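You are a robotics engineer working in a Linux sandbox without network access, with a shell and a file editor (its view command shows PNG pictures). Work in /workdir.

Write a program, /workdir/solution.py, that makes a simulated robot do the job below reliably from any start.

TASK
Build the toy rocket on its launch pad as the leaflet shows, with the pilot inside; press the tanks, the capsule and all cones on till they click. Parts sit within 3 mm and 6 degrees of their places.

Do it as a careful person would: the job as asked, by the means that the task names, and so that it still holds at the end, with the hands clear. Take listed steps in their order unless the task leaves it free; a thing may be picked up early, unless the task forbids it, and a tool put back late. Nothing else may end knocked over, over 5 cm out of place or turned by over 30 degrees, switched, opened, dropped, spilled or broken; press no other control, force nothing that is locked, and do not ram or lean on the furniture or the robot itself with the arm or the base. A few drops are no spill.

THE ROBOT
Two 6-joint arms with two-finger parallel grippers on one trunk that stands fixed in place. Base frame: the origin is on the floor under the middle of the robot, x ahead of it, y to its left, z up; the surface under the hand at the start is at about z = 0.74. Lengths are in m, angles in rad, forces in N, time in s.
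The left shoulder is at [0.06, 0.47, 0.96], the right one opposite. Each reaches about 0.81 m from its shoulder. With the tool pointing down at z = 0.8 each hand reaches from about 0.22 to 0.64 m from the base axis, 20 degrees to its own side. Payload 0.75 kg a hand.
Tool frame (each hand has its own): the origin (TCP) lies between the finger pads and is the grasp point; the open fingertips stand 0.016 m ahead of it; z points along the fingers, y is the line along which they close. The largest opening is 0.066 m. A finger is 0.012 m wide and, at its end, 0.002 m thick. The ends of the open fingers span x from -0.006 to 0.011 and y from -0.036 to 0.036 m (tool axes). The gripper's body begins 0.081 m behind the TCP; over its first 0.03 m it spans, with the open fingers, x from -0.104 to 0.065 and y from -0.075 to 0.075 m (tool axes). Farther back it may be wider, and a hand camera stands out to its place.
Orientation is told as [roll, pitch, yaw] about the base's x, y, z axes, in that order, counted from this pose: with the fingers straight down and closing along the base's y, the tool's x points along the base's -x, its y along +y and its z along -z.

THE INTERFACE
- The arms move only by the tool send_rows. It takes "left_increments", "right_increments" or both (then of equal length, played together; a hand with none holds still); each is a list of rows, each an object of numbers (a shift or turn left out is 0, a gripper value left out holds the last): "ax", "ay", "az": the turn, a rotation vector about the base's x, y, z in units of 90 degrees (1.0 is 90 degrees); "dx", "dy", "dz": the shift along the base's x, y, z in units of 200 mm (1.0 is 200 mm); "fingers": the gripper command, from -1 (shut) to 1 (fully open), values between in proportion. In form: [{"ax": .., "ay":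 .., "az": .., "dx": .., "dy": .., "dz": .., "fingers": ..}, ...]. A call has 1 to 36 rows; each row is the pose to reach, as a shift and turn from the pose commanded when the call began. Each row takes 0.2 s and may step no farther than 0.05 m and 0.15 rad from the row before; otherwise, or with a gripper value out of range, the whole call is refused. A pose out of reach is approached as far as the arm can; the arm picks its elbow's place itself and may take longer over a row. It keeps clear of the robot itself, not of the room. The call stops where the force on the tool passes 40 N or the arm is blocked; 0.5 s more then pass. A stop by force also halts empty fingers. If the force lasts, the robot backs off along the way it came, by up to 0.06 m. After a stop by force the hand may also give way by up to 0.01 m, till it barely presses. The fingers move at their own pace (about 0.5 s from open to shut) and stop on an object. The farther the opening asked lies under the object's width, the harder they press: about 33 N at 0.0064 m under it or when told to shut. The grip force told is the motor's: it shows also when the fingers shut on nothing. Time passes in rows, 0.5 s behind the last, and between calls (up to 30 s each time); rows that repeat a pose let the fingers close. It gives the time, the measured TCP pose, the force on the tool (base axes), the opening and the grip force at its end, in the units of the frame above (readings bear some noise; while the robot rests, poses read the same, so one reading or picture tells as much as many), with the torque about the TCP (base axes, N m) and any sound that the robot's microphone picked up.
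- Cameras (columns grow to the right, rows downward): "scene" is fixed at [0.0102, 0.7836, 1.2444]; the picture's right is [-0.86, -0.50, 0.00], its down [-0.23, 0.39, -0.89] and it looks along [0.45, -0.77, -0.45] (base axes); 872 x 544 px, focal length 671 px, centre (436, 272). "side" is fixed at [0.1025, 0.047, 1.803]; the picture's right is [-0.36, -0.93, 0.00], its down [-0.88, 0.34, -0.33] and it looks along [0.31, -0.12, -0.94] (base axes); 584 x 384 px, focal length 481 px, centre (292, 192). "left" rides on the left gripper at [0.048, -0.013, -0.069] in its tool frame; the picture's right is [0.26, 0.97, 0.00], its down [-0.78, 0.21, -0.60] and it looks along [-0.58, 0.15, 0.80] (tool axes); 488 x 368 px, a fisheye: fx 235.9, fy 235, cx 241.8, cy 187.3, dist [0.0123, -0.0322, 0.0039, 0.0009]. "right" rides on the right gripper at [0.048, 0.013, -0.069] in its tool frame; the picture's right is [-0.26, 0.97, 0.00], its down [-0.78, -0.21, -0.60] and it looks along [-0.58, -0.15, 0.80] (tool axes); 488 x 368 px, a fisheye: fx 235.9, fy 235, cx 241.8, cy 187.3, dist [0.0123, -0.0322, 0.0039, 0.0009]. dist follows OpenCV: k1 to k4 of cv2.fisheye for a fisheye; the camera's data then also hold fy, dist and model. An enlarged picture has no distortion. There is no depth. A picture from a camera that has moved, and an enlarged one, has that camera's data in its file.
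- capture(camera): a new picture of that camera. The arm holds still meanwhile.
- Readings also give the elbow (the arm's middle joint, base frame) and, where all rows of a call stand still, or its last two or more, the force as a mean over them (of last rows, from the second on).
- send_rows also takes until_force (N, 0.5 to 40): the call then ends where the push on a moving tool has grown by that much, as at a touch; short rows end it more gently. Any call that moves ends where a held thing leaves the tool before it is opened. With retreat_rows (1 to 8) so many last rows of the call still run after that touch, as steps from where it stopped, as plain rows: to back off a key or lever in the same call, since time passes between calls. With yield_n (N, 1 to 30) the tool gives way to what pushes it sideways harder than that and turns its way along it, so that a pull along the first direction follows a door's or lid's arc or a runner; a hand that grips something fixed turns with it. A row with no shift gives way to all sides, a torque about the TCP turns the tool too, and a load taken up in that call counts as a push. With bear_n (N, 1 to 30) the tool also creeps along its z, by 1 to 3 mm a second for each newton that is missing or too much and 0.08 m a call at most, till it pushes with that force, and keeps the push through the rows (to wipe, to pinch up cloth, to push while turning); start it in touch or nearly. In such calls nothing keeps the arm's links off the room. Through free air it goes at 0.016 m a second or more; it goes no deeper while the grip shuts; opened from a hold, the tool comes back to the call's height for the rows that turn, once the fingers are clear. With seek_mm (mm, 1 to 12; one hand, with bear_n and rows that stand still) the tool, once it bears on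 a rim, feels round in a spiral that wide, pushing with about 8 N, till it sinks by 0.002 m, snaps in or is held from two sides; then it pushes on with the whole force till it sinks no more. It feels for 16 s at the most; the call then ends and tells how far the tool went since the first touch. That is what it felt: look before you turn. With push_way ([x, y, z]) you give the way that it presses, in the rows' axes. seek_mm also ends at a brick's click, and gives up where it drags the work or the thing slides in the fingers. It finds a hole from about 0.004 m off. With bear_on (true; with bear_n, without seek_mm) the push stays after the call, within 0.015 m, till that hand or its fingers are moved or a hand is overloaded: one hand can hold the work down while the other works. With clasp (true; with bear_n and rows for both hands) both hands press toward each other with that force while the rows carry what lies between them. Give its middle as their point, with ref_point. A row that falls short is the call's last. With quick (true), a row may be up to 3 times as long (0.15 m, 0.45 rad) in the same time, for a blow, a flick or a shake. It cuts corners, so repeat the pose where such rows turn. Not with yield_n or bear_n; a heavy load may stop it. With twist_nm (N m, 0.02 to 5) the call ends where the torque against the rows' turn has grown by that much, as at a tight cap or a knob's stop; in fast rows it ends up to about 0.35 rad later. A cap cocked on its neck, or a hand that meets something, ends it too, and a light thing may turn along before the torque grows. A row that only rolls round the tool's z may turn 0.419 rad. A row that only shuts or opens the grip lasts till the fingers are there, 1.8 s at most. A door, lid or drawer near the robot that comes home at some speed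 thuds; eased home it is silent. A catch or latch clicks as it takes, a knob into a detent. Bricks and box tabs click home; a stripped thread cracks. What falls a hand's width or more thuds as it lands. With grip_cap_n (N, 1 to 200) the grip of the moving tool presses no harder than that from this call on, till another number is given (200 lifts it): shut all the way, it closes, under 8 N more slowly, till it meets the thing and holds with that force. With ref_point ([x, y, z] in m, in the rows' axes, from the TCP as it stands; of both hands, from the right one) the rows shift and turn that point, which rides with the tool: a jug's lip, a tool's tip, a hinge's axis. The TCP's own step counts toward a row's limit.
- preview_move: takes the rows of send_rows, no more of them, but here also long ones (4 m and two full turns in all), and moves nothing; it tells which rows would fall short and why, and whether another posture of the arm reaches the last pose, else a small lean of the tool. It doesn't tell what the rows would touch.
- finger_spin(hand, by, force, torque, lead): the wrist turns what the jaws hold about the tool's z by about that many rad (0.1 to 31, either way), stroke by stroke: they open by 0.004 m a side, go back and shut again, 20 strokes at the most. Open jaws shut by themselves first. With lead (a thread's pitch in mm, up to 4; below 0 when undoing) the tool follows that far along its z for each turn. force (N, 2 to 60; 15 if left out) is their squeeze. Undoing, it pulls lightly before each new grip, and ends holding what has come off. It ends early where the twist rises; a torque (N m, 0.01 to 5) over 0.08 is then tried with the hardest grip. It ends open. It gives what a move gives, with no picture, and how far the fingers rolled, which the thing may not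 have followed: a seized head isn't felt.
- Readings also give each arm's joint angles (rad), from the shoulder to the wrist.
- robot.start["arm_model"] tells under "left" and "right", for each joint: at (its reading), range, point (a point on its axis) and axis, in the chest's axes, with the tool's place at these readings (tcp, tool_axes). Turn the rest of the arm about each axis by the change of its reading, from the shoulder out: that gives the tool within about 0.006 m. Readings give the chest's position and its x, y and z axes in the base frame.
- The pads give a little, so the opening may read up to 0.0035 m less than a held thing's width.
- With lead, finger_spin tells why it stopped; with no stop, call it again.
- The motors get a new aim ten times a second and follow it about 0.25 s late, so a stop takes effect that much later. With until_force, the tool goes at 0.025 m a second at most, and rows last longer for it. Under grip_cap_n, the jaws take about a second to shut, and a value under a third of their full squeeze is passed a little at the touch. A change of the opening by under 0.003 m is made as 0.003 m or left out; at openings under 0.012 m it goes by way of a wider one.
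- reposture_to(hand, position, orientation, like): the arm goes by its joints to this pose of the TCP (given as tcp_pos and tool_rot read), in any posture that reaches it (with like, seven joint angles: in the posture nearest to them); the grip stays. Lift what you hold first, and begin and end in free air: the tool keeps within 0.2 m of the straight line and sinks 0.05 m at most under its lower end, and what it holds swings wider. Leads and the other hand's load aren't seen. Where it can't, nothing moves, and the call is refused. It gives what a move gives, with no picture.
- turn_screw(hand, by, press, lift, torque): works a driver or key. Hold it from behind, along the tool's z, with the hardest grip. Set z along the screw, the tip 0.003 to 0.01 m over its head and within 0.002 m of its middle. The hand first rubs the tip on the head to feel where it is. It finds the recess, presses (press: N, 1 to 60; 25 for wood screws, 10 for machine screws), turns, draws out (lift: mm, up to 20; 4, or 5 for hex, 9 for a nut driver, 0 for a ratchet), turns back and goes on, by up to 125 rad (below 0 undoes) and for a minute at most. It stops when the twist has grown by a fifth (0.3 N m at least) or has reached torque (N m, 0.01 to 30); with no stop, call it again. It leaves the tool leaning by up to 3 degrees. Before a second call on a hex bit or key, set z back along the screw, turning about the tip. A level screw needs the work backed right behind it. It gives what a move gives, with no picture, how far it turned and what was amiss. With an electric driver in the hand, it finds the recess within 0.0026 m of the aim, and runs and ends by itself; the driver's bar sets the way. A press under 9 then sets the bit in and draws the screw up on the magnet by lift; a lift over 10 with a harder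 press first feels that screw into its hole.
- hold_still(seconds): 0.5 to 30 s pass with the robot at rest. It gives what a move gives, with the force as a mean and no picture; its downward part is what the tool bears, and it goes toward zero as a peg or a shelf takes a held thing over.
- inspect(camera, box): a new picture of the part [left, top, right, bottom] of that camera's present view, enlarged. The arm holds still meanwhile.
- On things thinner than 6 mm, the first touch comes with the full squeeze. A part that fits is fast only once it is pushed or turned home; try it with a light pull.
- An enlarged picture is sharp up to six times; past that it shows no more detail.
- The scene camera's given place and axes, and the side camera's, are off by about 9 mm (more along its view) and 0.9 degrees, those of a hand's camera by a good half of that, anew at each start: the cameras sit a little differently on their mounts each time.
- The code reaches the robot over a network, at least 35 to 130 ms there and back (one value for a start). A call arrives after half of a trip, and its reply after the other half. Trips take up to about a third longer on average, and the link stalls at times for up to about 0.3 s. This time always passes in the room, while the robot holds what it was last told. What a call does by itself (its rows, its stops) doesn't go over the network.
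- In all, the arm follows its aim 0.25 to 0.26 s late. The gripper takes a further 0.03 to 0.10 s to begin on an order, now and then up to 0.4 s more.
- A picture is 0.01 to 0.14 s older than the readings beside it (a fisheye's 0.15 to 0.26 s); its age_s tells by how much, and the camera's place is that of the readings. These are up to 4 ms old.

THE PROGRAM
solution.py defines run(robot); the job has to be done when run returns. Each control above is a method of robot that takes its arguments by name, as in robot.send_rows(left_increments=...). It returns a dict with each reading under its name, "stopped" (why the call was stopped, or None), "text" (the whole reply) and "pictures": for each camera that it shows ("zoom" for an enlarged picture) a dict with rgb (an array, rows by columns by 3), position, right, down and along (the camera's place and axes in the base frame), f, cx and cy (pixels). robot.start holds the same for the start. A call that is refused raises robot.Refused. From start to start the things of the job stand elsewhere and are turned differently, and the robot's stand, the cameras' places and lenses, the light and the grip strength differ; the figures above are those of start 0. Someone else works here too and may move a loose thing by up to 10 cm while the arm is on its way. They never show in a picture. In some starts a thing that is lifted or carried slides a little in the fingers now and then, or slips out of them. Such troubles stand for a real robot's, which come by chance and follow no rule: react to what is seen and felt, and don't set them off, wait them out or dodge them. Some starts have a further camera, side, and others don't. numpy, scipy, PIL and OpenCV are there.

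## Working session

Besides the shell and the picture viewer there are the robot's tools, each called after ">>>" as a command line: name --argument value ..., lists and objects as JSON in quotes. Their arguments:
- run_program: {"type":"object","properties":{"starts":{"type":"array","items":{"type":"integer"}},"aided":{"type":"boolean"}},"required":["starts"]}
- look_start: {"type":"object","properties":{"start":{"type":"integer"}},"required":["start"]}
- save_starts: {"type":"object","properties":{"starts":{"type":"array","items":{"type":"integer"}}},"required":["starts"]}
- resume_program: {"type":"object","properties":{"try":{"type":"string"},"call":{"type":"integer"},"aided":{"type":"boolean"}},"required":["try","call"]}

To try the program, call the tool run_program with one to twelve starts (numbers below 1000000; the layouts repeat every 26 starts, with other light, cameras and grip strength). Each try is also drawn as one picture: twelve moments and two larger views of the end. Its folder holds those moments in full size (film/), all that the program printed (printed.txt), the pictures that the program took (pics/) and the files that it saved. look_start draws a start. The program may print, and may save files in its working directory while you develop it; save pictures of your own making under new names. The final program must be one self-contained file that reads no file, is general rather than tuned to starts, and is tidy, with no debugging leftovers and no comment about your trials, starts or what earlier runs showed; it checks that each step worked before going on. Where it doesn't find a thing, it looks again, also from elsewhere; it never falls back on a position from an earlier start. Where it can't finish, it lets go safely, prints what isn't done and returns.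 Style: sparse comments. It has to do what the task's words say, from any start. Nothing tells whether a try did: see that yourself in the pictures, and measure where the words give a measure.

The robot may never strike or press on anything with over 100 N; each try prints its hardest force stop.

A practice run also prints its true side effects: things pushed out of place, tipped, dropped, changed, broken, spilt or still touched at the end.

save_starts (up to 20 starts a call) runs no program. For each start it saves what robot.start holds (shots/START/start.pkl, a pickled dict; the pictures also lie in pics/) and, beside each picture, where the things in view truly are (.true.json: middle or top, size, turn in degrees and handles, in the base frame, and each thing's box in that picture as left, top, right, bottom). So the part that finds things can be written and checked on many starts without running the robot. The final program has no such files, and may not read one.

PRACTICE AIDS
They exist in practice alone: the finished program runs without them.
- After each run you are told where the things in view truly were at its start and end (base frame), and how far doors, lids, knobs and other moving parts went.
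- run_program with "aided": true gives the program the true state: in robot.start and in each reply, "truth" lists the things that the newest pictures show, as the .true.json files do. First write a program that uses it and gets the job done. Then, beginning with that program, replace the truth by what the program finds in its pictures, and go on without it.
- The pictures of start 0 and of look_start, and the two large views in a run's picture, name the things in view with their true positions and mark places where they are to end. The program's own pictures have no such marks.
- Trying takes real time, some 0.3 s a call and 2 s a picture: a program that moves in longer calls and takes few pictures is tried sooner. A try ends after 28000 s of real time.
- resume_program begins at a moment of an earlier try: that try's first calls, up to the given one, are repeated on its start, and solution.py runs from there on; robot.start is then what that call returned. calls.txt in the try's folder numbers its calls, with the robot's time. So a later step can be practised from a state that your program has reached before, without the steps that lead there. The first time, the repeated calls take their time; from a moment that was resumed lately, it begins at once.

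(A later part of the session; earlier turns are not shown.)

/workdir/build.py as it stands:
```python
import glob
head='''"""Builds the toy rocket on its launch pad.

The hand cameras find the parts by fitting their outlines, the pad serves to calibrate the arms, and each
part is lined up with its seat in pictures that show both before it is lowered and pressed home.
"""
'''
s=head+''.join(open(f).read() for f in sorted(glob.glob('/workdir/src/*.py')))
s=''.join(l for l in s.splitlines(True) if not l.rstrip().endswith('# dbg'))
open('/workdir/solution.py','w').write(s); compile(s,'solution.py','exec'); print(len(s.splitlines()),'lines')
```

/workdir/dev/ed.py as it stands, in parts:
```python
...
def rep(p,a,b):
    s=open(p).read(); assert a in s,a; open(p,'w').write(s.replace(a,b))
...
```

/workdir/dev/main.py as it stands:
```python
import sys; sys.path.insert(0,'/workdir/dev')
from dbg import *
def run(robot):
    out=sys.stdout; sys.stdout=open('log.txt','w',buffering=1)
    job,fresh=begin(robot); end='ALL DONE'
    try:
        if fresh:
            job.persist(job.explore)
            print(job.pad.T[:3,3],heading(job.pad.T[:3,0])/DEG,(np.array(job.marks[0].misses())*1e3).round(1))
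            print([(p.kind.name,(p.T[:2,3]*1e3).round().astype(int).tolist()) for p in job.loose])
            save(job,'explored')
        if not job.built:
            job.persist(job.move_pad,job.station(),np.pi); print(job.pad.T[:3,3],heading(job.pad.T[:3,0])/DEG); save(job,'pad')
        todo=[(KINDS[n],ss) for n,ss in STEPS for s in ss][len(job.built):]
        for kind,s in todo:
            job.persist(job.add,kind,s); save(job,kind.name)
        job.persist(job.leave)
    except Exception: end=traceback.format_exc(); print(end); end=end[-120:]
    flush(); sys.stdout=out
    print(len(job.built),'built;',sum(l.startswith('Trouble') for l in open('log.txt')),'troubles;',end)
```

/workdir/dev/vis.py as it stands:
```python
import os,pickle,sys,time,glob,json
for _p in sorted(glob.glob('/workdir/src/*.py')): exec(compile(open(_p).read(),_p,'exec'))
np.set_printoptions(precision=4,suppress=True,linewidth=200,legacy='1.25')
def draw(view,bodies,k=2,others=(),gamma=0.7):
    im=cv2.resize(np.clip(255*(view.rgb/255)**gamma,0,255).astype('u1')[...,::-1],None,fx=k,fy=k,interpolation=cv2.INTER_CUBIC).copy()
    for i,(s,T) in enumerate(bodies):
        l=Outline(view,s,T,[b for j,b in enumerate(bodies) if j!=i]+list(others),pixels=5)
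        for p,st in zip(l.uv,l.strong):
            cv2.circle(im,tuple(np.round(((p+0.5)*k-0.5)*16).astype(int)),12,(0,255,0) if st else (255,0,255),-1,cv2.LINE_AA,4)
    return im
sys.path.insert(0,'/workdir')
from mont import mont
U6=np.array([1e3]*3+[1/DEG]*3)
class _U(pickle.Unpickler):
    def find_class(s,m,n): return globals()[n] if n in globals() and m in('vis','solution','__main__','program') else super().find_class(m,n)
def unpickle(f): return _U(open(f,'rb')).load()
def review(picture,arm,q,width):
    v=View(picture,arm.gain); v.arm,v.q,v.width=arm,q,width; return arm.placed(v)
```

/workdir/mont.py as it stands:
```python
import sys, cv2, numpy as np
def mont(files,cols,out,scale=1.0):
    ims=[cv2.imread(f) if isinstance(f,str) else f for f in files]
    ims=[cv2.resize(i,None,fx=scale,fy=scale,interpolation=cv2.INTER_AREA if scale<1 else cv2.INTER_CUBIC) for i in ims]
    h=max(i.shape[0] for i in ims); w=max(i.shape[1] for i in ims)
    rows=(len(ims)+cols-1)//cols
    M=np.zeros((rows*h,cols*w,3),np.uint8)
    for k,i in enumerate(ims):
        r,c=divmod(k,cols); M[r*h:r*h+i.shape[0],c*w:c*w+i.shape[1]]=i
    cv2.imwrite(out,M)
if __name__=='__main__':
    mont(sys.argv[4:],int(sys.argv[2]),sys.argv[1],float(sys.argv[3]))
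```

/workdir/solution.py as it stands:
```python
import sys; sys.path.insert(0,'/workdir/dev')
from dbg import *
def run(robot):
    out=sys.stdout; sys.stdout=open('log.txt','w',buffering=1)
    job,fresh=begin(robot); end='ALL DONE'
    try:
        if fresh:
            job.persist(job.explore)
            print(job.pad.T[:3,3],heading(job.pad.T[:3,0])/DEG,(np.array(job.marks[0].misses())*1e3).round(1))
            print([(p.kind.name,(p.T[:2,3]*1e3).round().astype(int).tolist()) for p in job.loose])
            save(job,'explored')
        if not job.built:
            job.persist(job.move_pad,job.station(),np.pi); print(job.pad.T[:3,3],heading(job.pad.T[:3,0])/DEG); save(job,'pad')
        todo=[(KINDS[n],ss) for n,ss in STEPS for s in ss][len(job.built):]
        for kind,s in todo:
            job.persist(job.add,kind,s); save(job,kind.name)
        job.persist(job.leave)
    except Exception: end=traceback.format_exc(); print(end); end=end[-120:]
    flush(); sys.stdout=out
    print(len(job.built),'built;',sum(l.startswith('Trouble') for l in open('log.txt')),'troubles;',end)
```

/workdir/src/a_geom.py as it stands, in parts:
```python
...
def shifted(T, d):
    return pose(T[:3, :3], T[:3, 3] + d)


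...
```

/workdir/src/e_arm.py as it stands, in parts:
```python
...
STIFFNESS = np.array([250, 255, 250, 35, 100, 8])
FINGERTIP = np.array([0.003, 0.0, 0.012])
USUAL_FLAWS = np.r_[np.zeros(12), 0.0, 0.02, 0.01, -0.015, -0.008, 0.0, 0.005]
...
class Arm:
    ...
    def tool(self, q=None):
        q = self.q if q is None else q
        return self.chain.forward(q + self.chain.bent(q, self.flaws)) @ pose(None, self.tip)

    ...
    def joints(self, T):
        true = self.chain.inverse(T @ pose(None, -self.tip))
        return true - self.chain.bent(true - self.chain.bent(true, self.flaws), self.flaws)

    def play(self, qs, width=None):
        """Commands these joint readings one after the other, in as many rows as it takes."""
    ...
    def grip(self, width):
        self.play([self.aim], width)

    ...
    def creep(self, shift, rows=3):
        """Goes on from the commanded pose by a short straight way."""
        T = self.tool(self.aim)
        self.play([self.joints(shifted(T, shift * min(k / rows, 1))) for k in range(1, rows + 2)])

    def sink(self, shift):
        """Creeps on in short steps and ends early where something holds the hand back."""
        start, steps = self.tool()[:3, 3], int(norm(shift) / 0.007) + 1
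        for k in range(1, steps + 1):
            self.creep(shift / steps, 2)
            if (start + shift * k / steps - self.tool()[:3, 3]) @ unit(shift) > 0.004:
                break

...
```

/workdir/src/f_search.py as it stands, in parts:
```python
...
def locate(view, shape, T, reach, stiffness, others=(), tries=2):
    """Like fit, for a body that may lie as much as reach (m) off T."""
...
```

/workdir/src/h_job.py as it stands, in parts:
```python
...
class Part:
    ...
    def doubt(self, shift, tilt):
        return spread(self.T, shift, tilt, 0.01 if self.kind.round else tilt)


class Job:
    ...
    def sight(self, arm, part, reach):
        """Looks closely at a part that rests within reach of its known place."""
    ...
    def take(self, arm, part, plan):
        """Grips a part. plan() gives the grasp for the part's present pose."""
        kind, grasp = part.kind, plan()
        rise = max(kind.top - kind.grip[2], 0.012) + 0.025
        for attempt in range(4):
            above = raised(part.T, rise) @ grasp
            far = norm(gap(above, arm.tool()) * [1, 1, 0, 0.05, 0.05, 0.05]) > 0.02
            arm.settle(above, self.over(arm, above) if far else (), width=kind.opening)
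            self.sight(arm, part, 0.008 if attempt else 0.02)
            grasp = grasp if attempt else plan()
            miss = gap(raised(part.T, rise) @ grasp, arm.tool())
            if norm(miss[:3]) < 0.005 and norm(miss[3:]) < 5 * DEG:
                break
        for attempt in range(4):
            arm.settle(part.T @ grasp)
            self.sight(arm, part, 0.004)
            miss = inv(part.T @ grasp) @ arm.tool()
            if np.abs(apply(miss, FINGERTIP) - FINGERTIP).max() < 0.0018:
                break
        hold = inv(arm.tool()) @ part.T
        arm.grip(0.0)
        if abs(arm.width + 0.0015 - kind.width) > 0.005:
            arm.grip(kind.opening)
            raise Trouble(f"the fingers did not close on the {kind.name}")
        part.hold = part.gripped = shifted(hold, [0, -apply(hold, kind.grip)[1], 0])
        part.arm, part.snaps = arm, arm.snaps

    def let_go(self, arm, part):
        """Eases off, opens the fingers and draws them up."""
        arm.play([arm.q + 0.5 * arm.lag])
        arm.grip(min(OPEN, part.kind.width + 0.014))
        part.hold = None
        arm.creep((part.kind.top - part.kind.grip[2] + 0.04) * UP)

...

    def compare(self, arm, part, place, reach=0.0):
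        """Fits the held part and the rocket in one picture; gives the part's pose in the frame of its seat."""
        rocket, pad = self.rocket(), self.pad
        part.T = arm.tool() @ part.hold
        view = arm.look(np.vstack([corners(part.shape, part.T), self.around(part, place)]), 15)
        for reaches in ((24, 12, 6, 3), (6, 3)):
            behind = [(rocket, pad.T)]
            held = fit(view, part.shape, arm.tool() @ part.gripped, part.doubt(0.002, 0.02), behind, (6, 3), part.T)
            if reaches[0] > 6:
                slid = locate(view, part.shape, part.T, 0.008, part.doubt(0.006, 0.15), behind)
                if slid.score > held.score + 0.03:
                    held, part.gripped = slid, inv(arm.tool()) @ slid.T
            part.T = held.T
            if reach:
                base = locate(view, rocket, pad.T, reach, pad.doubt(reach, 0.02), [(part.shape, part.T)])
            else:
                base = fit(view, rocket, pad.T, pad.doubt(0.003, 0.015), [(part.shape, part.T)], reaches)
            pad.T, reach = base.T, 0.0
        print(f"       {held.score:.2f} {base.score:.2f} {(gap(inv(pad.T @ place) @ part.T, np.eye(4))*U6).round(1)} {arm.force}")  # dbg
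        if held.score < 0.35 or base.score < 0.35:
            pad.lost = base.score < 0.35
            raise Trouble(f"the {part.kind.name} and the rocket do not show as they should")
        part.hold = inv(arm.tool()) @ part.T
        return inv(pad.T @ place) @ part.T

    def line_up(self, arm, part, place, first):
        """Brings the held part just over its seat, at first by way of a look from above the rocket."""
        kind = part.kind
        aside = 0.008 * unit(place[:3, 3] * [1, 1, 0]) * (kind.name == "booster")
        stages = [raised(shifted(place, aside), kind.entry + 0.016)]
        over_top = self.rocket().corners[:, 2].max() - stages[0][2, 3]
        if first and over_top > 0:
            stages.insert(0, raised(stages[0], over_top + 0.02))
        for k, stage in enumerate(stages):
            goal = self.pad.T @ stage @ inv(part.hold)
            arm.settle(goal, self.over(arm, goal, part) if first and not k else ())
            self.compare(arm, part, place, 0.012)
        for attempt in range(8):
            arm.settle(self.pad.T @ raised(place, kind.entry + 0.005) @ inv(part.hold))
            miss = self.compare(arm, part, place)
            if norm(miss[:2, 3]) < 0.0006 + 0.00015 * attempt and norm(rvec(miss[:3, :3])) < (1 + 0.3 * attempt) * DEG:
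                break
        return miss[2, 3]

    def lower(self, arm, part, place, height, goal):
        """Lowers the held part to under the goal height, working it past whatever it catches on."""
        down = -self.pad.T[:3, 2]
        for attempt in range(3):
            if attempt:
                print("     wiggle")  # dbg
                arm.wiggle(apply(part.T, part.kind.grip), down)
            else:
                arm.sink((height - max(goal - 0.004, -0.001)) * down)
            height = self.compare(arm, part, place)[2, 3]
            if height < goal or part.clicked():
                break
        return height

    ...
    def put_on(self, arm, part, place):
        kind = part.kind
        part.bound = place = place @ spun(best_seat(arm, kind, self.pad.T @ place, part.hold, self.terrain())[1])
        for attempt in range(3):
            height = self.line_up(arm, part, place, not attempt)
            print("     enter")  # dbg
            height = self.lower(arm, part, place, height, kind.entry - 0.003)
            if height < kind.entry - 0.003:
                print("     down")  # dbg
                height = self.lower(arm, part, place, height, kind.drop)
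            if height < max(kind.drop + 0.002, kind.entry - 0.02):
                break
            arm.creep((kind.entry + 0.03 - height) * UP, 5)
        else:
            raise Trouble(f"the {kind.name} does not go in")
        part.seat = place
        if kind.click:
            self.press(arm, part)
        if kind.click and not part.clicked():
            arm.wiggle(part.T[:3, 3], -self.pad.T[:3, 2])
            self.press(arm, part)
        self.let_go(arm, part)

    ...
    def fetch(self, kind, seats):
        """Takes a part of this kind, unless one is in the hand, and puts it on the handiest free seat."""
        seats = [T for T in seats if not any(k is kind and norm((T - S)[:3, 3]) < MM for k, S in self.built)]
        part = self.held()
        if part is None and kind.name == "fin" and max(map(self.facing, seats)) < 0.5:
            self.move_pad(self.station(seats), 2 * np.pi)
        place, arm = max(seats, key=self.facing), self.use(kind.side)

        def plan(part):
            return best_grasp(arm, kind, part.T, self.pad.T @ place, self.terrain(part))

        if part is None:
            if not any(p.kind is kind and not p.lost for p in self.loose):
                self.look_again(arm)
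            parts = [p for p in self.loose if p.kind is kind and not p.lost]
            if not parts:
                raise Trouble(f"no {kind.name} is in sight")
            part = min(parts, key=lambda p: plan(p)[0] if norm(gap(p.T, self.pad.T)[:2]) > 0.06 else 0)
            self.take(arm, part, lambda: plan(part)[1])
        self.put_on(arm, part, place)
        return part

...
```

```bash
cd /workdir && cat src/a_geom.py src/d_vision.py && cat dev/ed.py && cat dev/dbg.py
```

```text
import itertools

import cv2
import numpy as np
from scipy.optimize import least_squares, linear_sum_assignment
from scipy.spatial import ConvexHull
from scipy.spatial.transform import Rotation

MM = 0.001
UP = np.array([0.0, 0.0, 1.0])
DEG = np.pi / 180


def rot(v):
    return cv2.Rodrigues(np.asarray(v, float).reshape(3, 1))[0]


def rvec(R):
    return Rotation.from_matrix(R).as_rotvec()


def pose(R=None, p=(0, 0, 0)):
    T = np.eye(4)
    if R is not None:
        T[:3, :3] = R
    T[:3, 3] = p
    return T


def upright(p, yaw=0.0):
    return pose(rot([0, 0, yaw]), p)


def spun(yaw):
    return upright((0, 0, 0), yaw)


def raised(T, height):
    """T moved along its own z."""
    return T @ pose(None, height * UP)


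def inv(T):
    return pose(T[:3, :3].T, -T[:3, :3].T @ T[:3, 3])


def apply(T, P):
    return np.asarray(P, float) @ T[:3, :3].T + T[:3, 3]


def shifted(T, d):
    return pose(T[:3, :3], T[:3, 3] + d)


def nudged(T, x):
    """T moved by x[:3] and turned by x[3:] about its own origin, in the outer frame's axes."""
    return pose(rot(x[3:]) @ T[:3, :3], T[:3, 3] + x[:3])


def turned(T, turn, point):
    """T turned by an outer rotation vector about a point of its own."""
    return pose(rot(turn) @ T[:3, :3], apply(T, point)) @ pose(None, -np.asarray(point))


def gap(A, B):
    """The nudge that takes B to A."""
    return np.r_[A[:3, 3] - B[:3, 3], rvec(A[:3, :3] @ B[:3, :3].T)]


def norm(v):
    return float(np.linalg.norm(v))


def unit(v):
    v = np.asarray(v, float)
    return v / (np.linalg.norm(v, axis=-1, keepdims=True) + 1e-12)


def ortho(M):
    u, _, v = np.linalg.svd(M)
    return u @ v


def wrap(a, period=2 * np.pi):
    return (a + period / 2) % period - period / 2


def heading(v):
    return float(np.arctan2(v[1], v[0]))


def level(a):
    return np.array([np.cos(a), np.sin(a), 0.0])


def swing(a, b):
    """The least turn that takes direction a to direction b."""
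    c = np.cross(a, b)
    return rot(unit(c) * np.arctan2(norm(c), np.dot(a, b)))


def lean(T):
    return float(np.arccos(np.clip(T[2, 2], -1, 1)))


def cross_matrix(v):
    return np.array([[0, -v[2], v[1]], [v[2], 0, -v[0]], [-v[1], v[0], 0]])


# ---------------------------------------------------------------- pictures and model fitting

def ramp(x, lo, hi):
    return np.clip((x - lo) / (hi - lo), 0, 1)


def colour_maps(rgb):
    """For each colour of the kit, how well each pixel agrees with it (0 to 1)."""
    top, low = rgb.max(2), rgb.min(2)
    sat = (top - low) / (top + 10)
    hue = cv2.cvtColor(rgb, cv2.COLOR_RGB2HSV)[..., 0]

    def tint(middle, half, soft, least):
        return ramp(np.abs(wrap(hue - middle, 360)), half + soft, half) * ramp(sat, least - 0.15, least)

    pale = ramp(sat, 0.42, 0.25)
    black = np.maximum(ramp(top, 45, 25), ramp(top, 130, 60) * pale)
    return np.stack([np.ones_like(top), tint(50, 9, 6, 0.35), tint(18, 8, 6, 0.62), tint(0, 10, 7, 0.5),
                     tint(225, 20, 15, 0.42), tint(125, 40, 15, 0.42), pale * ramp(top, 35, 70),
                     pale * ramp(top, 235, 200), black, tint(30, 8, 7, 0.35) * ramp(sat, 0.85, 0.7), black], 2)


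class View:
    """A picture with its lens. Poses handed to it are in the camera's frame."""

    def __init__(self, picture, gain=1.0):
        self.picture = picture
        self.rgb = cv2.GaussianBlur(picture["rgb"].astype(np.float32), (0, 0), 0.7) * np.float32(gain)
        self.size = np.array(self.rgb.shape[1::-1])
        self.f = np.array([picture["f"], picture.get("fy", picture["f"])])
        self.centre = np.array([picture["cx"], picture["cy"]]) - 0.5
        self.dist = picture.get("dist")
        self.colours = (255 * colour_maps(self.rgb)).astype(np.uint8)
        self.told = pose(ortho(np.array([picture[k] for k in ("right", "down", "along")]).T), picture["position"])

    def bend(self, t):
        return t * np.polyval(np.r_[self.dist[::-1], 1], t * t)

    def project(self, P):
        if self.dist is None:
            return P[:, :2] / np.maximum(P[:, 2:], 1e-4) * self.f + self.centre
        r = np.hypot(P[:, 0], P[:, 1]) + 1e-12
        return P[:, :2] * (self.bend(np.minimum(np.arctan2(r, P[:, 2]), 1.6)) / r)[:, None] * self.f + self.centre

    def rays(self, uv):
        xy = (np.asarray(uv, float) - self.centre) / self.f
        if self.dist is None:
            return unit(np.c_[xy, np.ones(len(xy))])
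        r = np.linalg.norm(xy, axis=1) + 1e-12
        table = np.linspace(0, 1.6, 400)
        t = np.interp(r, self.bend(table), table)
        return np.c_[xy * (np.sin(t) / r)[:, None], np.cos(t)]

    def inside(self, uv, margin=0):
        good = ((uv >= margin) & (uv <= self.size - 1 - margin)).all(-1)
        if self.dist is not None:
            good &= np.linalg.norm(uv - self.centre, axis=-1) < 1.02 * self.f[0] - margin
        return good

    def sample(self, uv):
        uv = uv.astype(np.float32)
        return cv2.remap(self.rgb, uv[..., 0], uv[..., 1], cv2.INTER_LINEAR, borderMode=cv2.BORDER_REPLICATE)

    def agrees(self, uv, colour):
        u, v = np.moveaxis(np.clip(np.round(uv), 0, self.size - 1).astype(int), -1, 0)
        return self.colours[v, u, colour] / 255

    def tint(self, colour):
        return self.colours[..., colour] / np.float32(255)


def cast(bodies, rays):
    """Distance, colour and number of the first of the (shape, pose) bodies on each ray."""
    depth, colour, which = np.full(len(rays), np.inf), np.zeros(len(rays), int), np.full(len(rays), -1)
    for k, (shape, T) in enumerate(bodies):
        t, c = shape.cast(-T[:3, 3] @ T[:3, :3], rays @ T[:3, :3])
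        nearer = t < depth
        depth[nearer], colour[nearer], which[nearer] = t[nearer], c[nearer], k
    return depth, colour, which


class Outline:
    """The edge points of a body that a view should show, with the colours on their two sides."""

    def __init__(self, view, shape, T, others=(), pixels=7.0):
        self.view = view
        middle = apply(T, shape.middle)
        near = view.project(np.array([middle, middle + norm(middle) * 0.01 * unit(np.cross(middle, [0, 1, 0.1]))]))
        self.scale = max(norm(near[1] - near[0]), 0.5) / (norm(middle) * 0.01)
        self.step = max(pixels / self.scale, shape.radius / 70)
        P, D = shape.edges(-T[:3, 3] @ T[:3, :3], self.step)
        X = apply(T, P)
        uv = view.project(X)
        tangent = view.project(X + 1e-5 * D @ T[:3, :3].T) - uv
        i = np.flatnonzero(view.inside(uv, 4) & (X[:, 2] > 0.005)
                           & (np.linalg.norm(tangent, axis=1) > 0.25e-5 * self.scale))
        normal = unit(tangent[i])[:, ::-1] * [1, -1]
        rays = view.rays(np.vstack([uv[i] + s * normal for s in (-0.3, 0.3, -2.5, 2.5)]))
        depth, colour, which = (a.reshape(4, -1) for a in cast([(shape, T), *others], rays))
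        behind = depth[:2] - np.linalg.norm(X[i], axis=1)
        slack = 0.25 * MM + 1.2 / self.scale
        seen = behind.max(0) > -slack
        self.rim = (which[0] == 0) != (which[1] == 0)
        seen &= ~((colour[2:] == FINGER).any(0) & (colour[2:] == BLACK).any(0))
        self.index = i[seen]
        self.points, self.uv, self.normal = P[self.index], uv[self.index], normal[seen]
        self.sides, self.rim = colour[2:, seen], self.rim[seen]
        self.strong = (self.sides[0] != self.sides[1])
        self.weight = np.where(self.strong, 1.0, 0.4)

    def scan(self, reach):
        """For each point and each whole offset along its normal: edge strength and likeness."""
        view = self.view
        s = np.arange(-reach - 3, reach + 4)
        uv = self.uv[:, None] + s[None, :, None] * self.normal[:, None]
        across = 1.5 * (self.normal[:, ::-1] * [1, -1])[:, None]
        rgb = (view.sample(uv - across) + view.sample(uv) + view.sample(uv + across)) / 3
        slope = np.linalg.norm(rgb[:, 2:] - rgb[:, :-2], axis=2)
        contrast = (slope / (rgb[:, 1:-1].mean(2) + 40))[:, 2:-2]
        fits = view.agrees(uv[:, :-6], self.sides[0][:, None]) * view.agrees(uv[:, 6:], self.sides[1][:, None])
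        likeness = contrast ** 2 / (contrast ** 2 + 0.12 ** 2) * (0.1 + 0.9 * fits) * view.inside(uv[:, 3:-3], 1)
        return slope[:, 1:-1], likeness

    def candidates(self, reach):
        """The sub-pixel offsets of the edges near each point, with their likeness."""
        slope, likeness = self.scan(reach)
        a, b, c = slope[:, :-2], slope[:, 1:-1], slope[:, 2:]
        peak = (b > a) & (b >= c)
        offset = np.arange(-reach, reach + 1) + np.where(peak, 0.5 * (a - c) / np.minimum(a - 2 * b + c, -1e-6), 0)
        return offset, likeness * peak * (b / (b.max(1, keepdims=True) + 1e-6)) ** 0.3

    def offsets(self, T):
        """How far the points have moved along their normals at pose T, and the rates of that."""
        X = apply(T, self.points)
        uv = self.view.project(X)
        rate = np.stack([((self.view.project(X + 1e-6 * e) - uv) * self.normal).sum(1) for e in np.eye(3)], 1) * 1e6
        return ((uv - self.uv) * self.normal).sum(1), np.c_[rate, np.cross(X - T[:3, 3], rate)]


def blend(offset, likeness, moved, sigma):
    """The likely edge offset from each point and how much to trust it."""
    d = offset - moved[:, None]
    w = likeness * np.exp(-0.5 * (d / sigma) ** 2)
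    total = w.sum(1)
    return (w * d).sum(1) / (total + 1e-9), total / (total + 0.15)


def spread(T, shift, tilt, spin, axis=None):
    """The stiffness of a belief in pose T: its uncertainty in place, across its axis and about it."""
    axis = T[:3, 2] if axis is None else axis
    K = np.zeros((6, 6))
    K[:3, :3] = np.eye(3) / shift ** 2
    K[3:, 3:] = np.eye(3) / tilt ** 2 + np.outer(axis, axis) * (spin ** -2 - tilt ** -2)
    return K


class Fit:
    """A body's pose refined against its edges in views (view, frame to camera, other bodies)."""

    def __init__(self, shape, T, views, belief, stiffness, reaches=(16, 8, 4, 3)):
        self.info = stiffness
        for reach in reaches:
            sets = []
            for view, C, others in views:
                line = Outline(view, shape, C @ T, [(s, C @ P) for s, P in others], 7.0 if reach > 4 else 5.0)
                if len(line.points) >= 5:
                    sets.append((line, C, *line.candidates(reach)))
            for sigma in np.geomspace(reach * 0.5, max(0.7, reach * 0.15), 5):
                H, g = stiffness.copy(), stiffness @ gap(belief, T)
                for line, C, offset, likeness in sets:
                    moved, J = line.offsets(C @ T)
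                    J = np.c_[J[:, :3] @ C[:3, :3], J[:, 3:] @ C[:3, :3]]
                    error, trust = blend(offset, likeness, moved, sigma)
                    w = trust * line.weight / (1.5 * sigma) ** 2
                    H += J.T @ (J * w[:, None])
                    g += J.T @ (w * error)
                T = nudged(T, np.linalg.solve(H, g))
                self.info = H
        self.T = T
        self.points = np.vstack([np.zeros((0, 3))] + [s[0].points for s in sets])
        self.weight = np.concatenate([[]] + [s[0].weight for s in sets])
        self.trust = np.concatenate([[]] + [blend(offset, likeness, line.offsets(C @ T)[0], 1.0)[1]
                                            for line, C, offset, likeness in sets])
        self.count, self.score = self.weight.sum(), self.share(self.weight > 0)

    def share(self, chosen):
        """How well the chosen edge points are borne out by the pictures."""
        return float(self.weight[chosen] @ self.trust[chosen] / max(self.weight[chosen].sum(), 10))


def best_shifts(view, shape, T, others, reach, count=1):
    """The turns of the line of sight, within reach (rad), at which a body best fits the picture."""
    line = Outline(view, shape, T, others)
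    if line.strong.sum() < 8:
        return []
    middle = apply(T, shape.middle)
    pixels = reach * norm(middle) * line.scale
    size = shape.radius * line.scale
    cell = max(1.0, min(size / 25, 6.0), pixels / 45)
    small = cv2.resize(view.rgb, None, fx=1 / cell, fy=1 / cell, interpolation=cv2.INTER_AREA)
    tints = np.dstack([cv2.resize(view.tint(k), small.shape[1::-1], interpolation=cv2.INTER_AREA)
                       for k in range(view.colours.shape[2])])
    n = int(np.ceil(pixels / cell))
    m = n + 5
    small = np.pad(small, ((m, m), (m, m), (0, 0)), "edge")
    tints = np.pad(tints, ((m, m), (m, m), (0, 0)), constant_values=0.5)
    total = np.zeros((2 * n + 1, 2 * n + 1), np.float32)
    chosen = np.flatnonzero(line.strong)
    for i in chosen[::len(chosen) // 150 + 1]:
        ends = np.round((line.uv[i] + 0.5) / cell - 0.5 + np.outer([-1.6, 1.6], line.normal[i])).astype(int) + m
        a, b = (np.s_[v - n:v + n + 1, u - n:u + n + 1] for u, v in ends)
        contrast = np.linalg.norm(small[a] - small[b], axis=2) / ((small[a] + small[b]).mean(2) / 2 + 40)
        fits = tints[a][..., line.sides[0, i]] * tints[b][..., line.sides[1, i]]
        total += contrast / (contrast + 0.25) * (0.1 + 0.9 * fits)
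    y, x = np.mgrid[-n:n + 1, -n:n + 1]
    total = cv2.GaussianBlur(total, (0, 0), 0.8) * (1 - 0.15 * (x * x + y * y) / n ** 2)
    found = []
    for _ in range(count):
        v, u = np.unravel_index(total.argmax(), total.shape)
        uv = view.project(middle[None]) + cell * np.array([u - n, v - n])
        found.append(swing(unit(middle), view.rays(uv)[0]))
        total[np.hypot(x + n - u, y + n - v) < max(3, 0.2 * size / cell)] = 0
    return found

def sub(p,a,b,new):
    s=open(p).read(); i=s.index(a); j=s.index(b,i) if b else len(s); open(p,'w').write(s[:i]+new+s[j:])
def rep(p,a,b):
    s=open(p).read(); assert a in s,a; open(p,'w').write(s.replace(a,b))
J,A,G,F,D,C,B=['/workdir/src/'+n+'.py' for n in('h_job','e_arm','g_plan','f_search','d_vision','c_models','b_shapes')]
"""dev only: logging hooks and checkpoints"""
import vis
from vis import *
from wrap import Logged
import traceback,resource
ST={'robot':None,'k':0,'ov':True,'last':{}}
_fit=vis.fit
def fit_(view,shape,T,stiffness,others=(),reaches=(16,8,4,3),start=None):
    f=_fit(view,shape,T,stiffness,others,reaches,start); f.shape=shape; f.others=others
    L=view.__dict__.setdefault('fits',{}); key=id(shape)
    if key not in L or f.score>L[key].score-0.03 or len(reaches)==2: L[key]=f
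    return f
vis.fit=fit_
_look=Arm.look
def flush():
    v=ST.pop('view',None)
    if v is None or not getattr(v,'fits',None) or not ST['ov']: return
    fs=list(v.fits.values()); v.fits={}
    im=draw(v,[(f.shape,v.C@f.T) for f in fs],k=1.5,others=[(v.hand[0],v.C@v.hand[1])])
    cv2.putText(im,f"{v.n} "+' '.join(f'{f.score:.2f}' for f in fs),(5,20),0,0.7,(0,255,255),2)
    os.makedirs('ov',exist_ok=True); cv2.imwrite(f'ov/{v.n:04d}.jpg',im)
    pickle.dump((v.picture|{'rgb':None},v.pose,v.hand[1],v.width,v.arm.gain,[(next((k for k,s in SHAPES.items() if s is f.shape),'rocket'),f.T) for f in fs],[(k.name,T) for k,T in ST['job'].built]),open(f'ov/{v.n:04d}.pkl','wb'))
def look(self,*a,**k):
    flush(); v=_look(self,*a,**k); v.n=self.robot.n; ST['view']=v; return v
Arm.look=look
def save(job,tag):
    robot=ST['robot']; flush()
    keep=[(a.robot,a.lens.colours,a.lens.rgb) for a in job.arms.values()]
    for a in job.arms.values(): a.robot=a.lens.colours=a.lens.rgb=None
    class P(pickle.Pickler):
        def persistent_id(s,o):
            if isinstance(o,Kind): return ('K',o.name)
            if isinstance(o,Shape):
                for k,v in SHAPES.items():
                    if v is o: return ('S',k)
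    P(open(f'ck_{robot.n}.pkl','wb')).dump(job)
    for a,k in zip(job.arms.values(),keep): a.robot,a.lens.colours,a.lens.rgb=k
    print(f'== {tag} call {robot.n} cpu {time.process_time():.0f} wall {time.time()-ST["t0"]:.0f} mem {resource.getrusage(0).ru_maxrss>>10}',flush=True)
def load(f):
    class U(vis._U):
        def persistent_load(s,p): return (KINDS if p[0]=='K' else SHAPES)[p[1]]
    return U(open(f,'rb')).load()
def begin(robot):
    ST['t0']=time.time()
    if 'arm_model' in robot.start and robot.start['clock']==0:
        robot=Logged(robot); job=Job(robot); fresh=True
    else:
        fs=[f for f in glob.glob('/workdir/runs/*/ck_*.pkl') if os.path.getmtime(f)>time.time()-12*3600]
        want=open('/workdir/dev/resume.txt').read().split()
        f=f'/workdir/runs/{want[0]}/ck_{want[1]}.pkl'
        robot=Logged(robot,int(want[1])); job=load(f); fresh=False
        for a in job.arms.values(): a.robot=robot
    ST['robot']=robot; ST['job']=job
    return job,fresh
def reload_view(run,n):
    pic,P,tool,w,gain,fits,built=unpickle(f'/workdir/runs/{run}/ov/{n:04d}.pkl')
    if True:
        fs=sorted(glob.glob(f'/workdir/runs/{run}/pics/*.json'),key=lambda f:norm(np.array(json.load(open(f))['position'])-pic['position'])+abs(json.load(open(f))['f']-pic['f'])); f=[fs[0][:-4]+'png']
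    pic['rgb']=cv2.imread(f[0])[...,::-1].copy(); v=View(pic,gain); v.pose=P; v.C=inv(P); v.hand=(fingers(w),tool); v.width=w
    rocket=Shape(Placed(SHAPES['pad'],np.eye(4)),*(Placed(SHAPES[k],T) for k,T in built))
    return v,dict(fits),rocket

def pack(v): return (v.picture,v.arm.gain,v.pose,v.hand[1],v.width,v.arm.side)
def unpack(p):
    pic,g,P,tool,w,side=p; v=View(pic,g); v.pose=P; v.C=inv(P); v.hand=(fingers(w),tool); v.width=w; v.side=side; return v
_play=Arm.play
def play(self,qs,*a,**k):
    q0=self.q; a0=self.aim
    try: _play(self,qs,*a,**k)
    finally:
        with open('lag.txt','a') as f: print(self.robot.n,self.sign,*np.r_[q0,(qs[-3] if len(qs)>2 else a0),self.aim,self.q,self.force,self.width].round(5),file=f)
Arm.play=play
```

```bash
cd /workdir && sed -n 1,60p dev/t_lag.py; tail -30 src/f_search.py | head -5; grep -n "def locate" -A22 src/*.py; grep -n "^def fit" -A10 src/*.py; ls runs | tail -12; du -sh runs; df -h /workdir | tail -1
```

```text
from vis import *
for d in sorted(glob.glob('/workdir/runs/026_start*')):
    L=np.loadtxt(d+'/lag.txt'); 
    for sg in(1,-1):
        M=L[L[:,1]==sg]; q0,a3,aim,q,F,w=M[:,2:8],M[:,8:14],M[:,14:20],M[:,20:26],M[:,26:29],M[:,29]
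        out=[]
        up=(F[:,2]<-1.5)&(np.abs(q-q0).max(1)<0.35)&(np.abs(q-q0).max(1)>0.04)
        dn=(F[:,2]>1.5)&(F[:,2]<4)
        for j in range(6):
            s=[]
            for sel,dq in((up,q-q0),):
                for sgn in(1,-1):
                    k=sel&(sgn*dq[:,j]>0.004); e=(aim-q)[k,j]*1e3
                    s.append(f'{np.median(e):5.1f}~{e.std():4.1f}({k.sum():2d})' if k.sum()>1 else ' '*14)
            out.append(' '.join(s))
        print(d[-2:],sg,'|'.join(out[1:]), (np.median((aim-q)[dn],0)*1e3).round(1)[1:3])
        shifts = self.point(*np.mgrid[:n, :n], 0.0).reshape(-1, 3) - self.point(n // 2, n // 2, 0.0)
        for stance in stances:
            score, seen = np.zeros((2, len(self.views), *self.SIZE), np.float32)
            for i, j in np.argwhere(likely) * n:
                T = shifted(stance, self.point(i + n // 2, j + n // 2, TABLE + 0.004))
src/f_search.py:28:def locate(view, shape, T, reach, stiffness, others=(), tries=2):
src/f_search.py-29-    """Like fit, for a body that may lie as much as reach (m) off T."""
src/f_search.py-30-    seen = view.C @ T
src/f_search.py-31-    hidden = [(s, view.C @ P) for s, P in (view.hand, *others)]
src/f_search.py-32-    starts = [view.pose @ pose(R) @ seen for R in best_shifts(view, shape, seen, hidden, reach / norm(seen[:3, 3]), tries)]
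src/f_search.py-33-    fits = [fit(view, shape, pose(T[:3, :3], S[:3, 3]), stiffness, others, start=S) for S in starts]
src/f_search.py-34-    return max(fits or [fit(view, shape, T, stiffness, others)], key=lambda f: f.score)
src/f_search.py-35-
src/f_search.py-36-
src/f_search.py-37-def spot_pad(view):
src/f_search.py-38-    """Where the largest yellow patch of a whole picture lies, if it has the pad's size."""
src/f_search.py-39-    yellow = cv2.morphologyEx((view.tint(YELLOW) > 0.5).astype(np.uint8), cv2.MORPH_OPEN, np.ones((3, 3)))
src/f_search.py-40-    _, labels, stats, _ = cv2.connectedComponentsWithStats(yellow)
src/f_search.py-41-    for label in 1 + np.argsort(-stats[1:, cv2.CC_STAT_AREA])[:3]:
src/f_search.py-42-        v, u = np.nonzero(labels == label)
src/f_search.py-43-        (x, y), r = cv2.minEnclosingCircle(on_plane(view, np.c_[u, v], TABLE + 0.016)[:, :2].astype(np.float32))
src/f_search.py-44-        if 0.055 < r < 0.13 and len(u) > 300:
src/f_search.py-45-            return upright([x, y, TABLE])
src/f_search.py-46-    return None
src/f_search.py-47-
src/f_search.py-48-
src/f_search.py-49-def turned_pad(view, T):
src/f_search.py-50-    """The bare pad near T, however it is turned: one fit for each way that its pegs may lie."""
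src/f_search.py:23:def fit(view, shape, T, stiffness, others=(), reaches=(16, 8, 4, 3), start=None):
src/f_search.py-24-    """A body believed at T, fitted to one view; all poses are in the base frame."""
src/f_search.py-25-    return Fit(shape, T if start is None else start, [(view, view.C, [view.hand, *others])], T, stiffness, reaches)
src/f_search.py-26-
src/f_search.py-27-
src/f_search.py-28-def locate(view, shape, T, reach, stiffness, others=(), tries=2):
src/f_search.py-29-    """Like fit, for a body that may lie as much as reach (m) off T."""
src/f_search.py-30-    seen = view.C @ T
src/f_search.py-31-    hidden = [(s, view.C @ P) for s, P in (view.hand, *others)]
src/f_search.py-32-    starts = [view.pose @ pose(R) @ seen for R in best_shifts(view, shape, seen, hidden, reach / norm(seen[:3, 3]), tries)]
src/f_search.py-33-    fits = [fit(view, shape, pose(T[:3, :3], S[:3, 3]), stiffness, others, start=S) for S in starts]
025_start7
025_start8
026_start0
026_start1
026_start11
026_start2
026_start24
026_start4
026_start5
026_start6
026_start7
026_start8
2.8G	runs
/dev/vda        252G  4.5G   77G   6% /
```

```bash
cd /workdir/dev && python t_lag.py 2>&1 | head -24
```

```text
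t0 1                -31.8~ 3.3(11)|               -21.4~ 6.8( 7)| -2.4~ 2.5( 5)   0.8~ 3.6( 4)|  3.6~ 4.9(11)               |  0.4~ 5.0( 4)  -2.5~ 3.8( 7) [-8.2 -1. ]
t0 -1                -35.8~ 3.5(11)|               -16.9~ 5.5(11)| -0.8~ 1.9( 6)   2.7~ 0.8( 2)|  1.2~ 4.5(11)               | -0.6~ 2.0( 2)  -1.1~ 3.5( 8) [-8.  -1.3]
t1 1                -35.0~10.8(12)|               -22.2~ 4.1(13)| -0.9~ 8.1( 6)  -0.8~ 3.1( 3)|  2.0~ 7.1(15)               |  3.6~ 4.7( 3)  -4.0~ 7.4( 6) [-7.7 -4.5]
t1 -1                -36.7~ 3.4( 9)|               -17.4~ 6.1(10)| -6.6~ 4.6( 5)   4.7~ 2.0( 4)| -0.6~ 3.3(10)               |  1.9~ 3.1( 3)  -0.4~ 4.9( 5) [-11.2   1.4]
11 1                -37.6~ 1.6( 6)|               -17.1~ 4.8( 8)|                 0.5~ 1.6( 5)|  1.4~ 4.7( 8)               |  3.1~ 4.2( 5)                [-9.7 -1.3]
11 -1                -35.0~ 3.1(11)|               -18.8~ 5.3(11)| -0.4~ 1.6( 4)  -1.1~ 1.6( 4)|  2.6~ 4.2(11)               |  2.0~ 3.4( 6)  -7.6~ 1.6( 4) [-7.2 -1.7]
t2 1                -36.5~ 2.2(12)|               -18.8~ 3.6(13)| -0.7~ 4.0( 5)   2.0~ 1.7( 4)| -1.3~ 4.0(13)               |  1.3~ 2.7( 6)  -3.7~ 5.6( 5) [-9.9 -1.4]
t2 -1                -35.5~ 2.5(16)|               -22.6~ 4.3(14)|  1.7~ 2.7(11)  -2.2~ 2.3( 4)|  2.5~ 2.9(16)               |  7.2~ 2.7( 4)  -8.3~ 3.3(11) [-9.4 -2. ]
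24 1                -36.7~ 2.9(12)|-16.2~ 9.0( 6) -21.9~ 4.5( 6)|                -7.0~ 5.6( 9)|  5.0~ 3.5(11)               | 15.8~ 7.5( 9)                [-9.6 -2.8]
24 -1                -34.2~ 3.6(17)|               -19.9~ 8.9(17)| -1.3~ 1.6(11)  -0.6~ 1.2( 5)|  0.5~ 3.6(18)               |  4.9~ 2.5( 5)  -3.1~ 2.4(11) [-7.6 -3. ]
t4 1                -32.6~ 4.2(14)|               -21.2~ 4.6(15)|  0.2~ 2.7( 6)  -2.2~ 2.5( 8)|  2.3~ 3.8(15)               |  4.0~ 3.4( 9)  -5.7~ 2.8( 6) [-7.7 -1.4]
t4 -1                -35.1~ 1.9(11)|               -17.6~ 2.3(11)| -0.3~ 0.5( 3)   1.6~ 0.9( 6)|  0.6~ 1.7(11)               |  5.3~ 1.7( 5)  -7.4~ 1.3( 3) [-7.7 -1.8]
t5 1                -38.4~ 2.3( 8)|               -22.2~ 5.3( 7)| -2.7~ 4.7( 3)  -2.4~ 3.9( 3)|  2.9~ 4.1( 8)               |  6.3~ 3.5( 3)  -2.2~ 6.5( 4) [-8.6 -2.2]
t5 -1                -35.0~ 5.3(10)|               -19.1~ 8.9(11)| -3.0~ 1.7( 3)  -0.3~ 3.9( 8)|  1.2~ 5.7(11)               |  7.8~ 3.4( 7)  -3.9~ 0.1( 3) [-9.2 -4. ]
t6 1                -37.1~ 3.2( 8)|               -20.1~ 5.1(11)|  3.8~ 3.7( 5)   1.3~ 2.3( 4)| -0.3~ 3.6(11)               |  1.3~ 0.9( 3)  -8.3~ 2.5( 7) [-8.2 -2. ]
t6 -1                -34.2~ 4.7(16)| -8.2~ 3.9( 5) -21.8~ 9.4(12)| -0.4~ 1.8( 7)  -2.1~ 6.1( 7)|  4.7~ 5.2(17)               |  9.3~ 6.7( 7)  -7.0~ 2.3( 8) [-7.5 -2.7]
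t7 1                -39.1~ 2.4( 7)|               -13.3~ 2.9( 6)|                -1.2~ 2.2( 3)| -3.9~ 1.5( 7)               |  2.1~ 2.4( 3)                [-10.9  -0.3]
t7 -1                -36.1~ 2.7(14)|               -18.1~ 4.3(14)|  1.1~ 2.6(10)   0.2~ 1.6( 3)|  2.0~ 4.1(14)               |  3.5~ 3.5( 3)  -4.7~ 3.7(10) [-8.1 -3.5]
t8 1                -42.0~ 5.2( 7)|               -19.5~13.4(10)|  0.6~ 2.4( 3)  -0.8~ 1.3( 5)|  0.9~ 7.2(10)               |  6.4~ 1.6( 5)  -6.0~ 4.6( 3) [-9.9 -2. ]
t8 -1                -36.0~ 3.1(15)|               -22.6~ 6.7(16)|  0.2~ 3.0( 9)   1.7~ 3.8( 7)|  2.5~ 4.8(16)               |  3.4~ 4.2( 6)  -5.6~ 4.9(10) [-8.2 -4.2]
```

```bash
cd /workdir/dev && cat > /tmp/e1.py <<'EOF'
from ed import *
rep(A,'''FINGERTIP = np''','''SAG = np.array([0, -0.022, -0.011, 0, 0, 0])
FRICTION = np.array([0.005, 0.014, 0.009, 0.002, 0.002, 0.006])
FINGERTIP = np''')
rep(A,'''    def sink(self, shift):''','''    def rise(self, height):
        """Lifts the hand straight up, after taking up the joints' friction."""
        line = [self.joints(shifted(self.tool(), z * UP)) for z in np.linspace(0, height, int(height / 0.012) + 2)]
        slack = SAG + FRICTION * np.clip((line[-1] - line[0]) / 0.006, -1, 1)
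        self.play([q + slack for q in line + line[-1:]])

    def sink(self, shift):''')
rep(J,'''        arm.creep((part.kind.top - part.kind.grip[2] + 0.04) * UP)''','''        arm.rise(part.kind.top - part.kind.grip[2] + 0.022)''')
rep(J,'''            arm.creep((kind.entry + 0.03 - height) * UP, 5)''','''            arm.rise(max(kind.entry + 0.012 - height, 0.01))''')
rep(J,'''            self.take(arm, part, lambda: plan(part)[1])
''','''            self.take(arm, part, lambda: plan(part)[1])
            arm.rise(0.035)
''')
rep(J,'''            if reach:
                base = locate(view, rocket, pad.T, reach, pad.doubt(reach, 0.02), [(part.shape, part.T)])
            else:
                base = fit(view, rocket, pad.T, pad.doubt(0.003, 0.015), [(part.shape, part.T)], reaches)
            pad.T, reach = base.T, 0.0
''','''            before = [(part.shape, part.T)]
            base = fit(view, rocket, pad.T, pad.doubt(0.003, 0.015), before, reaches)
            if reaches[0] > 6 and (unsure or base.score < 0.5):
                moved = locate(view, rocket, pad.T, 0.018, pad.doubt(0.012, 0.02), before)
                base = moved if moved.score > base.score - 0.02 * unsure else base
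            pad.T = base.T
''')
rep(J,'def compare(self, arm, part, place, reach=0.0):','def compare(self, arm, part, place, unsure=False):')
rep(J,'self.compare(arm, part, place, 0.012)','self.compare(arm, part, place, True)')
rep(J,'height = self.compare(arm, part, place)[2, 3]','height = self.compare(arm, part, place, attempt > 0)[2, 3]')
rep(J,'self.sight(arm, part, 0.008 if attempt else 0.02)','self.sight(arm, part, 0.008 if attempt else 0.025)')
EOF
python /tmp/e1.py && cd .. && python build.py && cp dev/main.py solution.py && head -30 dev/vis.py && grep -l "left the tool" runs/*/log.txt runs/*/printed.txt 2>/dev/null
```

```text
Traceback (most recent call last):
  File "/tmp/e1.py", line 1, in <module>
    from ed import *
ModuleNotFoundError: No module named 'ed'
```

```bash
cd /workdir/dev && PYTHONPATH=/workdir/dev python /tmp/e1.py && cd .. && python build.py && cp dev/main.py solution.py && head -30 dev/vis.py; grep -l "left the tool" runs/*/log.txt runs/*/printed.txt 2>/dev/null
```

```text
1770 lines
import os,pickle,sys,time,glob,json
for _p in sorted(glob.glob('/workdir/src/*.py')): exec(compile(open(_p).read(),_p,'exec'))
np.set_printoptions(precision=4,suppress=True,linewidth=200,legacy='1.25')
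def draw(view,bodies,k=2,others=(),gamma=0.7):
    im=cv2.resize(np.clip(255*(view.rgb/255)**gamma,0,255).astype('u1')[...,::-1],None,fx=k,fy=k,interpolation=cv2.INTER_CUBIC).copy()
    for i,(s,T) in enumerate(bodies):
        l=Outline(view,s,T,[b for j,b in enumerate(bodies) if j!=i]+list(others),pixels=5)
        for p,st in zip(l.uv,l.strong):
            cv2.circle(im,tuple(np.round(((p+0.5)*k-0.5)*16).astype(int)),12,(0,255,0) if st else (255,0,255),-1,cv2.LINE_AA,4)
    return im
sys.path.insert(0,'/workdir')
from mont import mont
U6=np.array([1e3]*3+[1/DEG]*3)
class _U(pickle.Unpickler):
    def find_class(s,m,n): return globals()[n] if n in globals() and m in('vis','solution','__main__','program') else super().find_class(m,n)
def unpickle(f): return _U(open(f,'rb')).load()
def review(picture,arm,q,width):
    v=View(picture,arm.gain); v.arm,v.q,v.width=arm,q,width; return arm.placed(v)
runs/024_start3/log.txt
runs/024_start5/log.txt
runs/013_start5/printed.txt
```

```bash
cd /workdir && for f in runs/024_start3/log.txt runs/024_start5/log.txt runs/013_start5/printed.txt; do echo "--- $f"; grep -n -B6 -A10 "left the tool" $f | cut -c1-200 | head -50; done
```

```text
--- runs/024_start3/log.txt
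2-[('nose', [503, 199]), ('tail', [316, 217]), ('bell', [266, 285]), ('fuel', [317, 129]), ('capsule', [400, 128]), ('adapter', [430, 274]), ('pilot', [458, 122]), ('oxygen', [505, 342]), ('cone', [36
3-== explored call 34 cpu 29 wall 123 mem 372
4-Trouble: the pad is not where it was.
5-     pad found 0.70 [ 15. -27.  -0.  -0.  -0.  -3.]
6-[ 0.4006 -0.0413  0.7395] 141.53512650282508
7-== pad call 108 cpu 35 wall 232 mem 372
8:   [118 send_rows] stopped in row 5 (left hand): the held thing left the tool; the commanded pose is now the measured one
9:Trouble: the left arm stopped in row 5 (left hand): the held thing left the tool; the commanded pose is now the measured one.
10-Trouble: the bell is not where it was.
11-Trouble: the bell is not where it was.
12-Trouble: the bell is not where it was.
13-Trouble: the bell is not where it was.
14-     line 0 [-0.1  2.4 54.5  0.2 -0.3 -0.3]
15-     line 1 [-1.1  0.5 44.4 -0.  -0.1 -0.1]
16-     line 2 [ 0.3 -0.8 46.5  0.1  0.1  0.2]
17-     line 3 [ 0.2  0.1 45.5 -0.1 -0.1  0.1]
18-     enter [ 0.1  0.4 35.  -0.1 -0.2  0.1] [ 1.9 -0.8  2.6]
19-     down [-0.1  0.2  1.5 -0.7 -1.  -0.3] [-0.1  2.2  4.1]
--- runs/024_start5/log.txt
1-[0.616  0.0916 0.7396] 79.7530940813416 [0.4 0.1 0.4 0. ]
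2-[('bell', [627, 505]), ('nose', [607, 289]), ('tail', [465, 369]), ('adapter', [758, 529]), ('fuel', [465, 281]), ('capsule', [551, 283]), ('oxygen', [456, 509]), ('pilot', [627, 378]), ('cone', [42
3-== explored call 32 cpu 32 wall 129 mem 344
4:   [38 send_rows] stopped in row 17 (left hand): the held thing left the tool; the commanded pose is now the measured one
5:Trouble: the left arm stopped in row 17 (left hand): the held thing left the tool; the commanded pose is now the measured one.
6-     pad found 0.70 [76. 42.  5. -2. -2.  9.]
7-Trouble: the pad is not where it was.
8-     pad found 0.70 [33. 29.  2. -0. -0.  4.]
9-Trouble: the pad is not where it was.
10-     pad found 0.71 [30. 28. -0. -0. -0.  4.]
11-Trouble: the pad is not where it was.
12-     pad found 0.70 [29. 28.  0. -0. -0.  4.]
13-Trouble: the pad is not where it was.
14-     pad found 0.71 [28. 28.  0. -0. -0.  4.]
15-Trouble: the pad is not where it was.
--- runs/013_start5/printed.txt
1-[0.6157 0.0913 0.7395] 79.82288850284172 [0.5 0.1 0.6 0. ]
2-[('bell', [624, 504]), ('nose', [606, 288]), ('tail', [465, 369]), ('adapter', [549, 369]), ('capsule', [549, 282]), ('fuel', [465, 279]), ('oxygen', [456, 513]), ('pilot', [627, 375]), ('cone', [42
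3-== explored call 32 cpu 18 wall 56
4:   [42 send_rows] stopped in row 13 (left hand): the held thing left the tool; the commanded pose is now the measured one
5-Traceback (most recent call last):
6-  File "solution.py", line 12, in run
7-    job.draw_pad(); print(job.pad.T[:3,3],heading(job.pad.T[:3,0])/DEG); save(job,'pad')
8-    ~~~~~~~~~~~~^^
9-  File "/workdir/src/h_job.py", line 255, in draw_pad
10-    arm.move(*carried)
11-    ~~~~~~~~^^^^^^^^^^
12-  File "/workdir/src/e_arm.py", line 162, in move
13-    self.play(self.route(poses), width)
14-    ~~~~~~~~~^^^^^^^^^^^^^^^^^^^^^^^^^^
15-  File "/workdir/src/e_arm.py", line 137, in play
16-    raise Trouble(f"the {self.side} arm stopped: {self.reply['stopped']}")
17:vis.Trouble: the left arm stopped: stopped in row 13 (left hand): the held thing left the tool; the commanded pose is now the measured one
```

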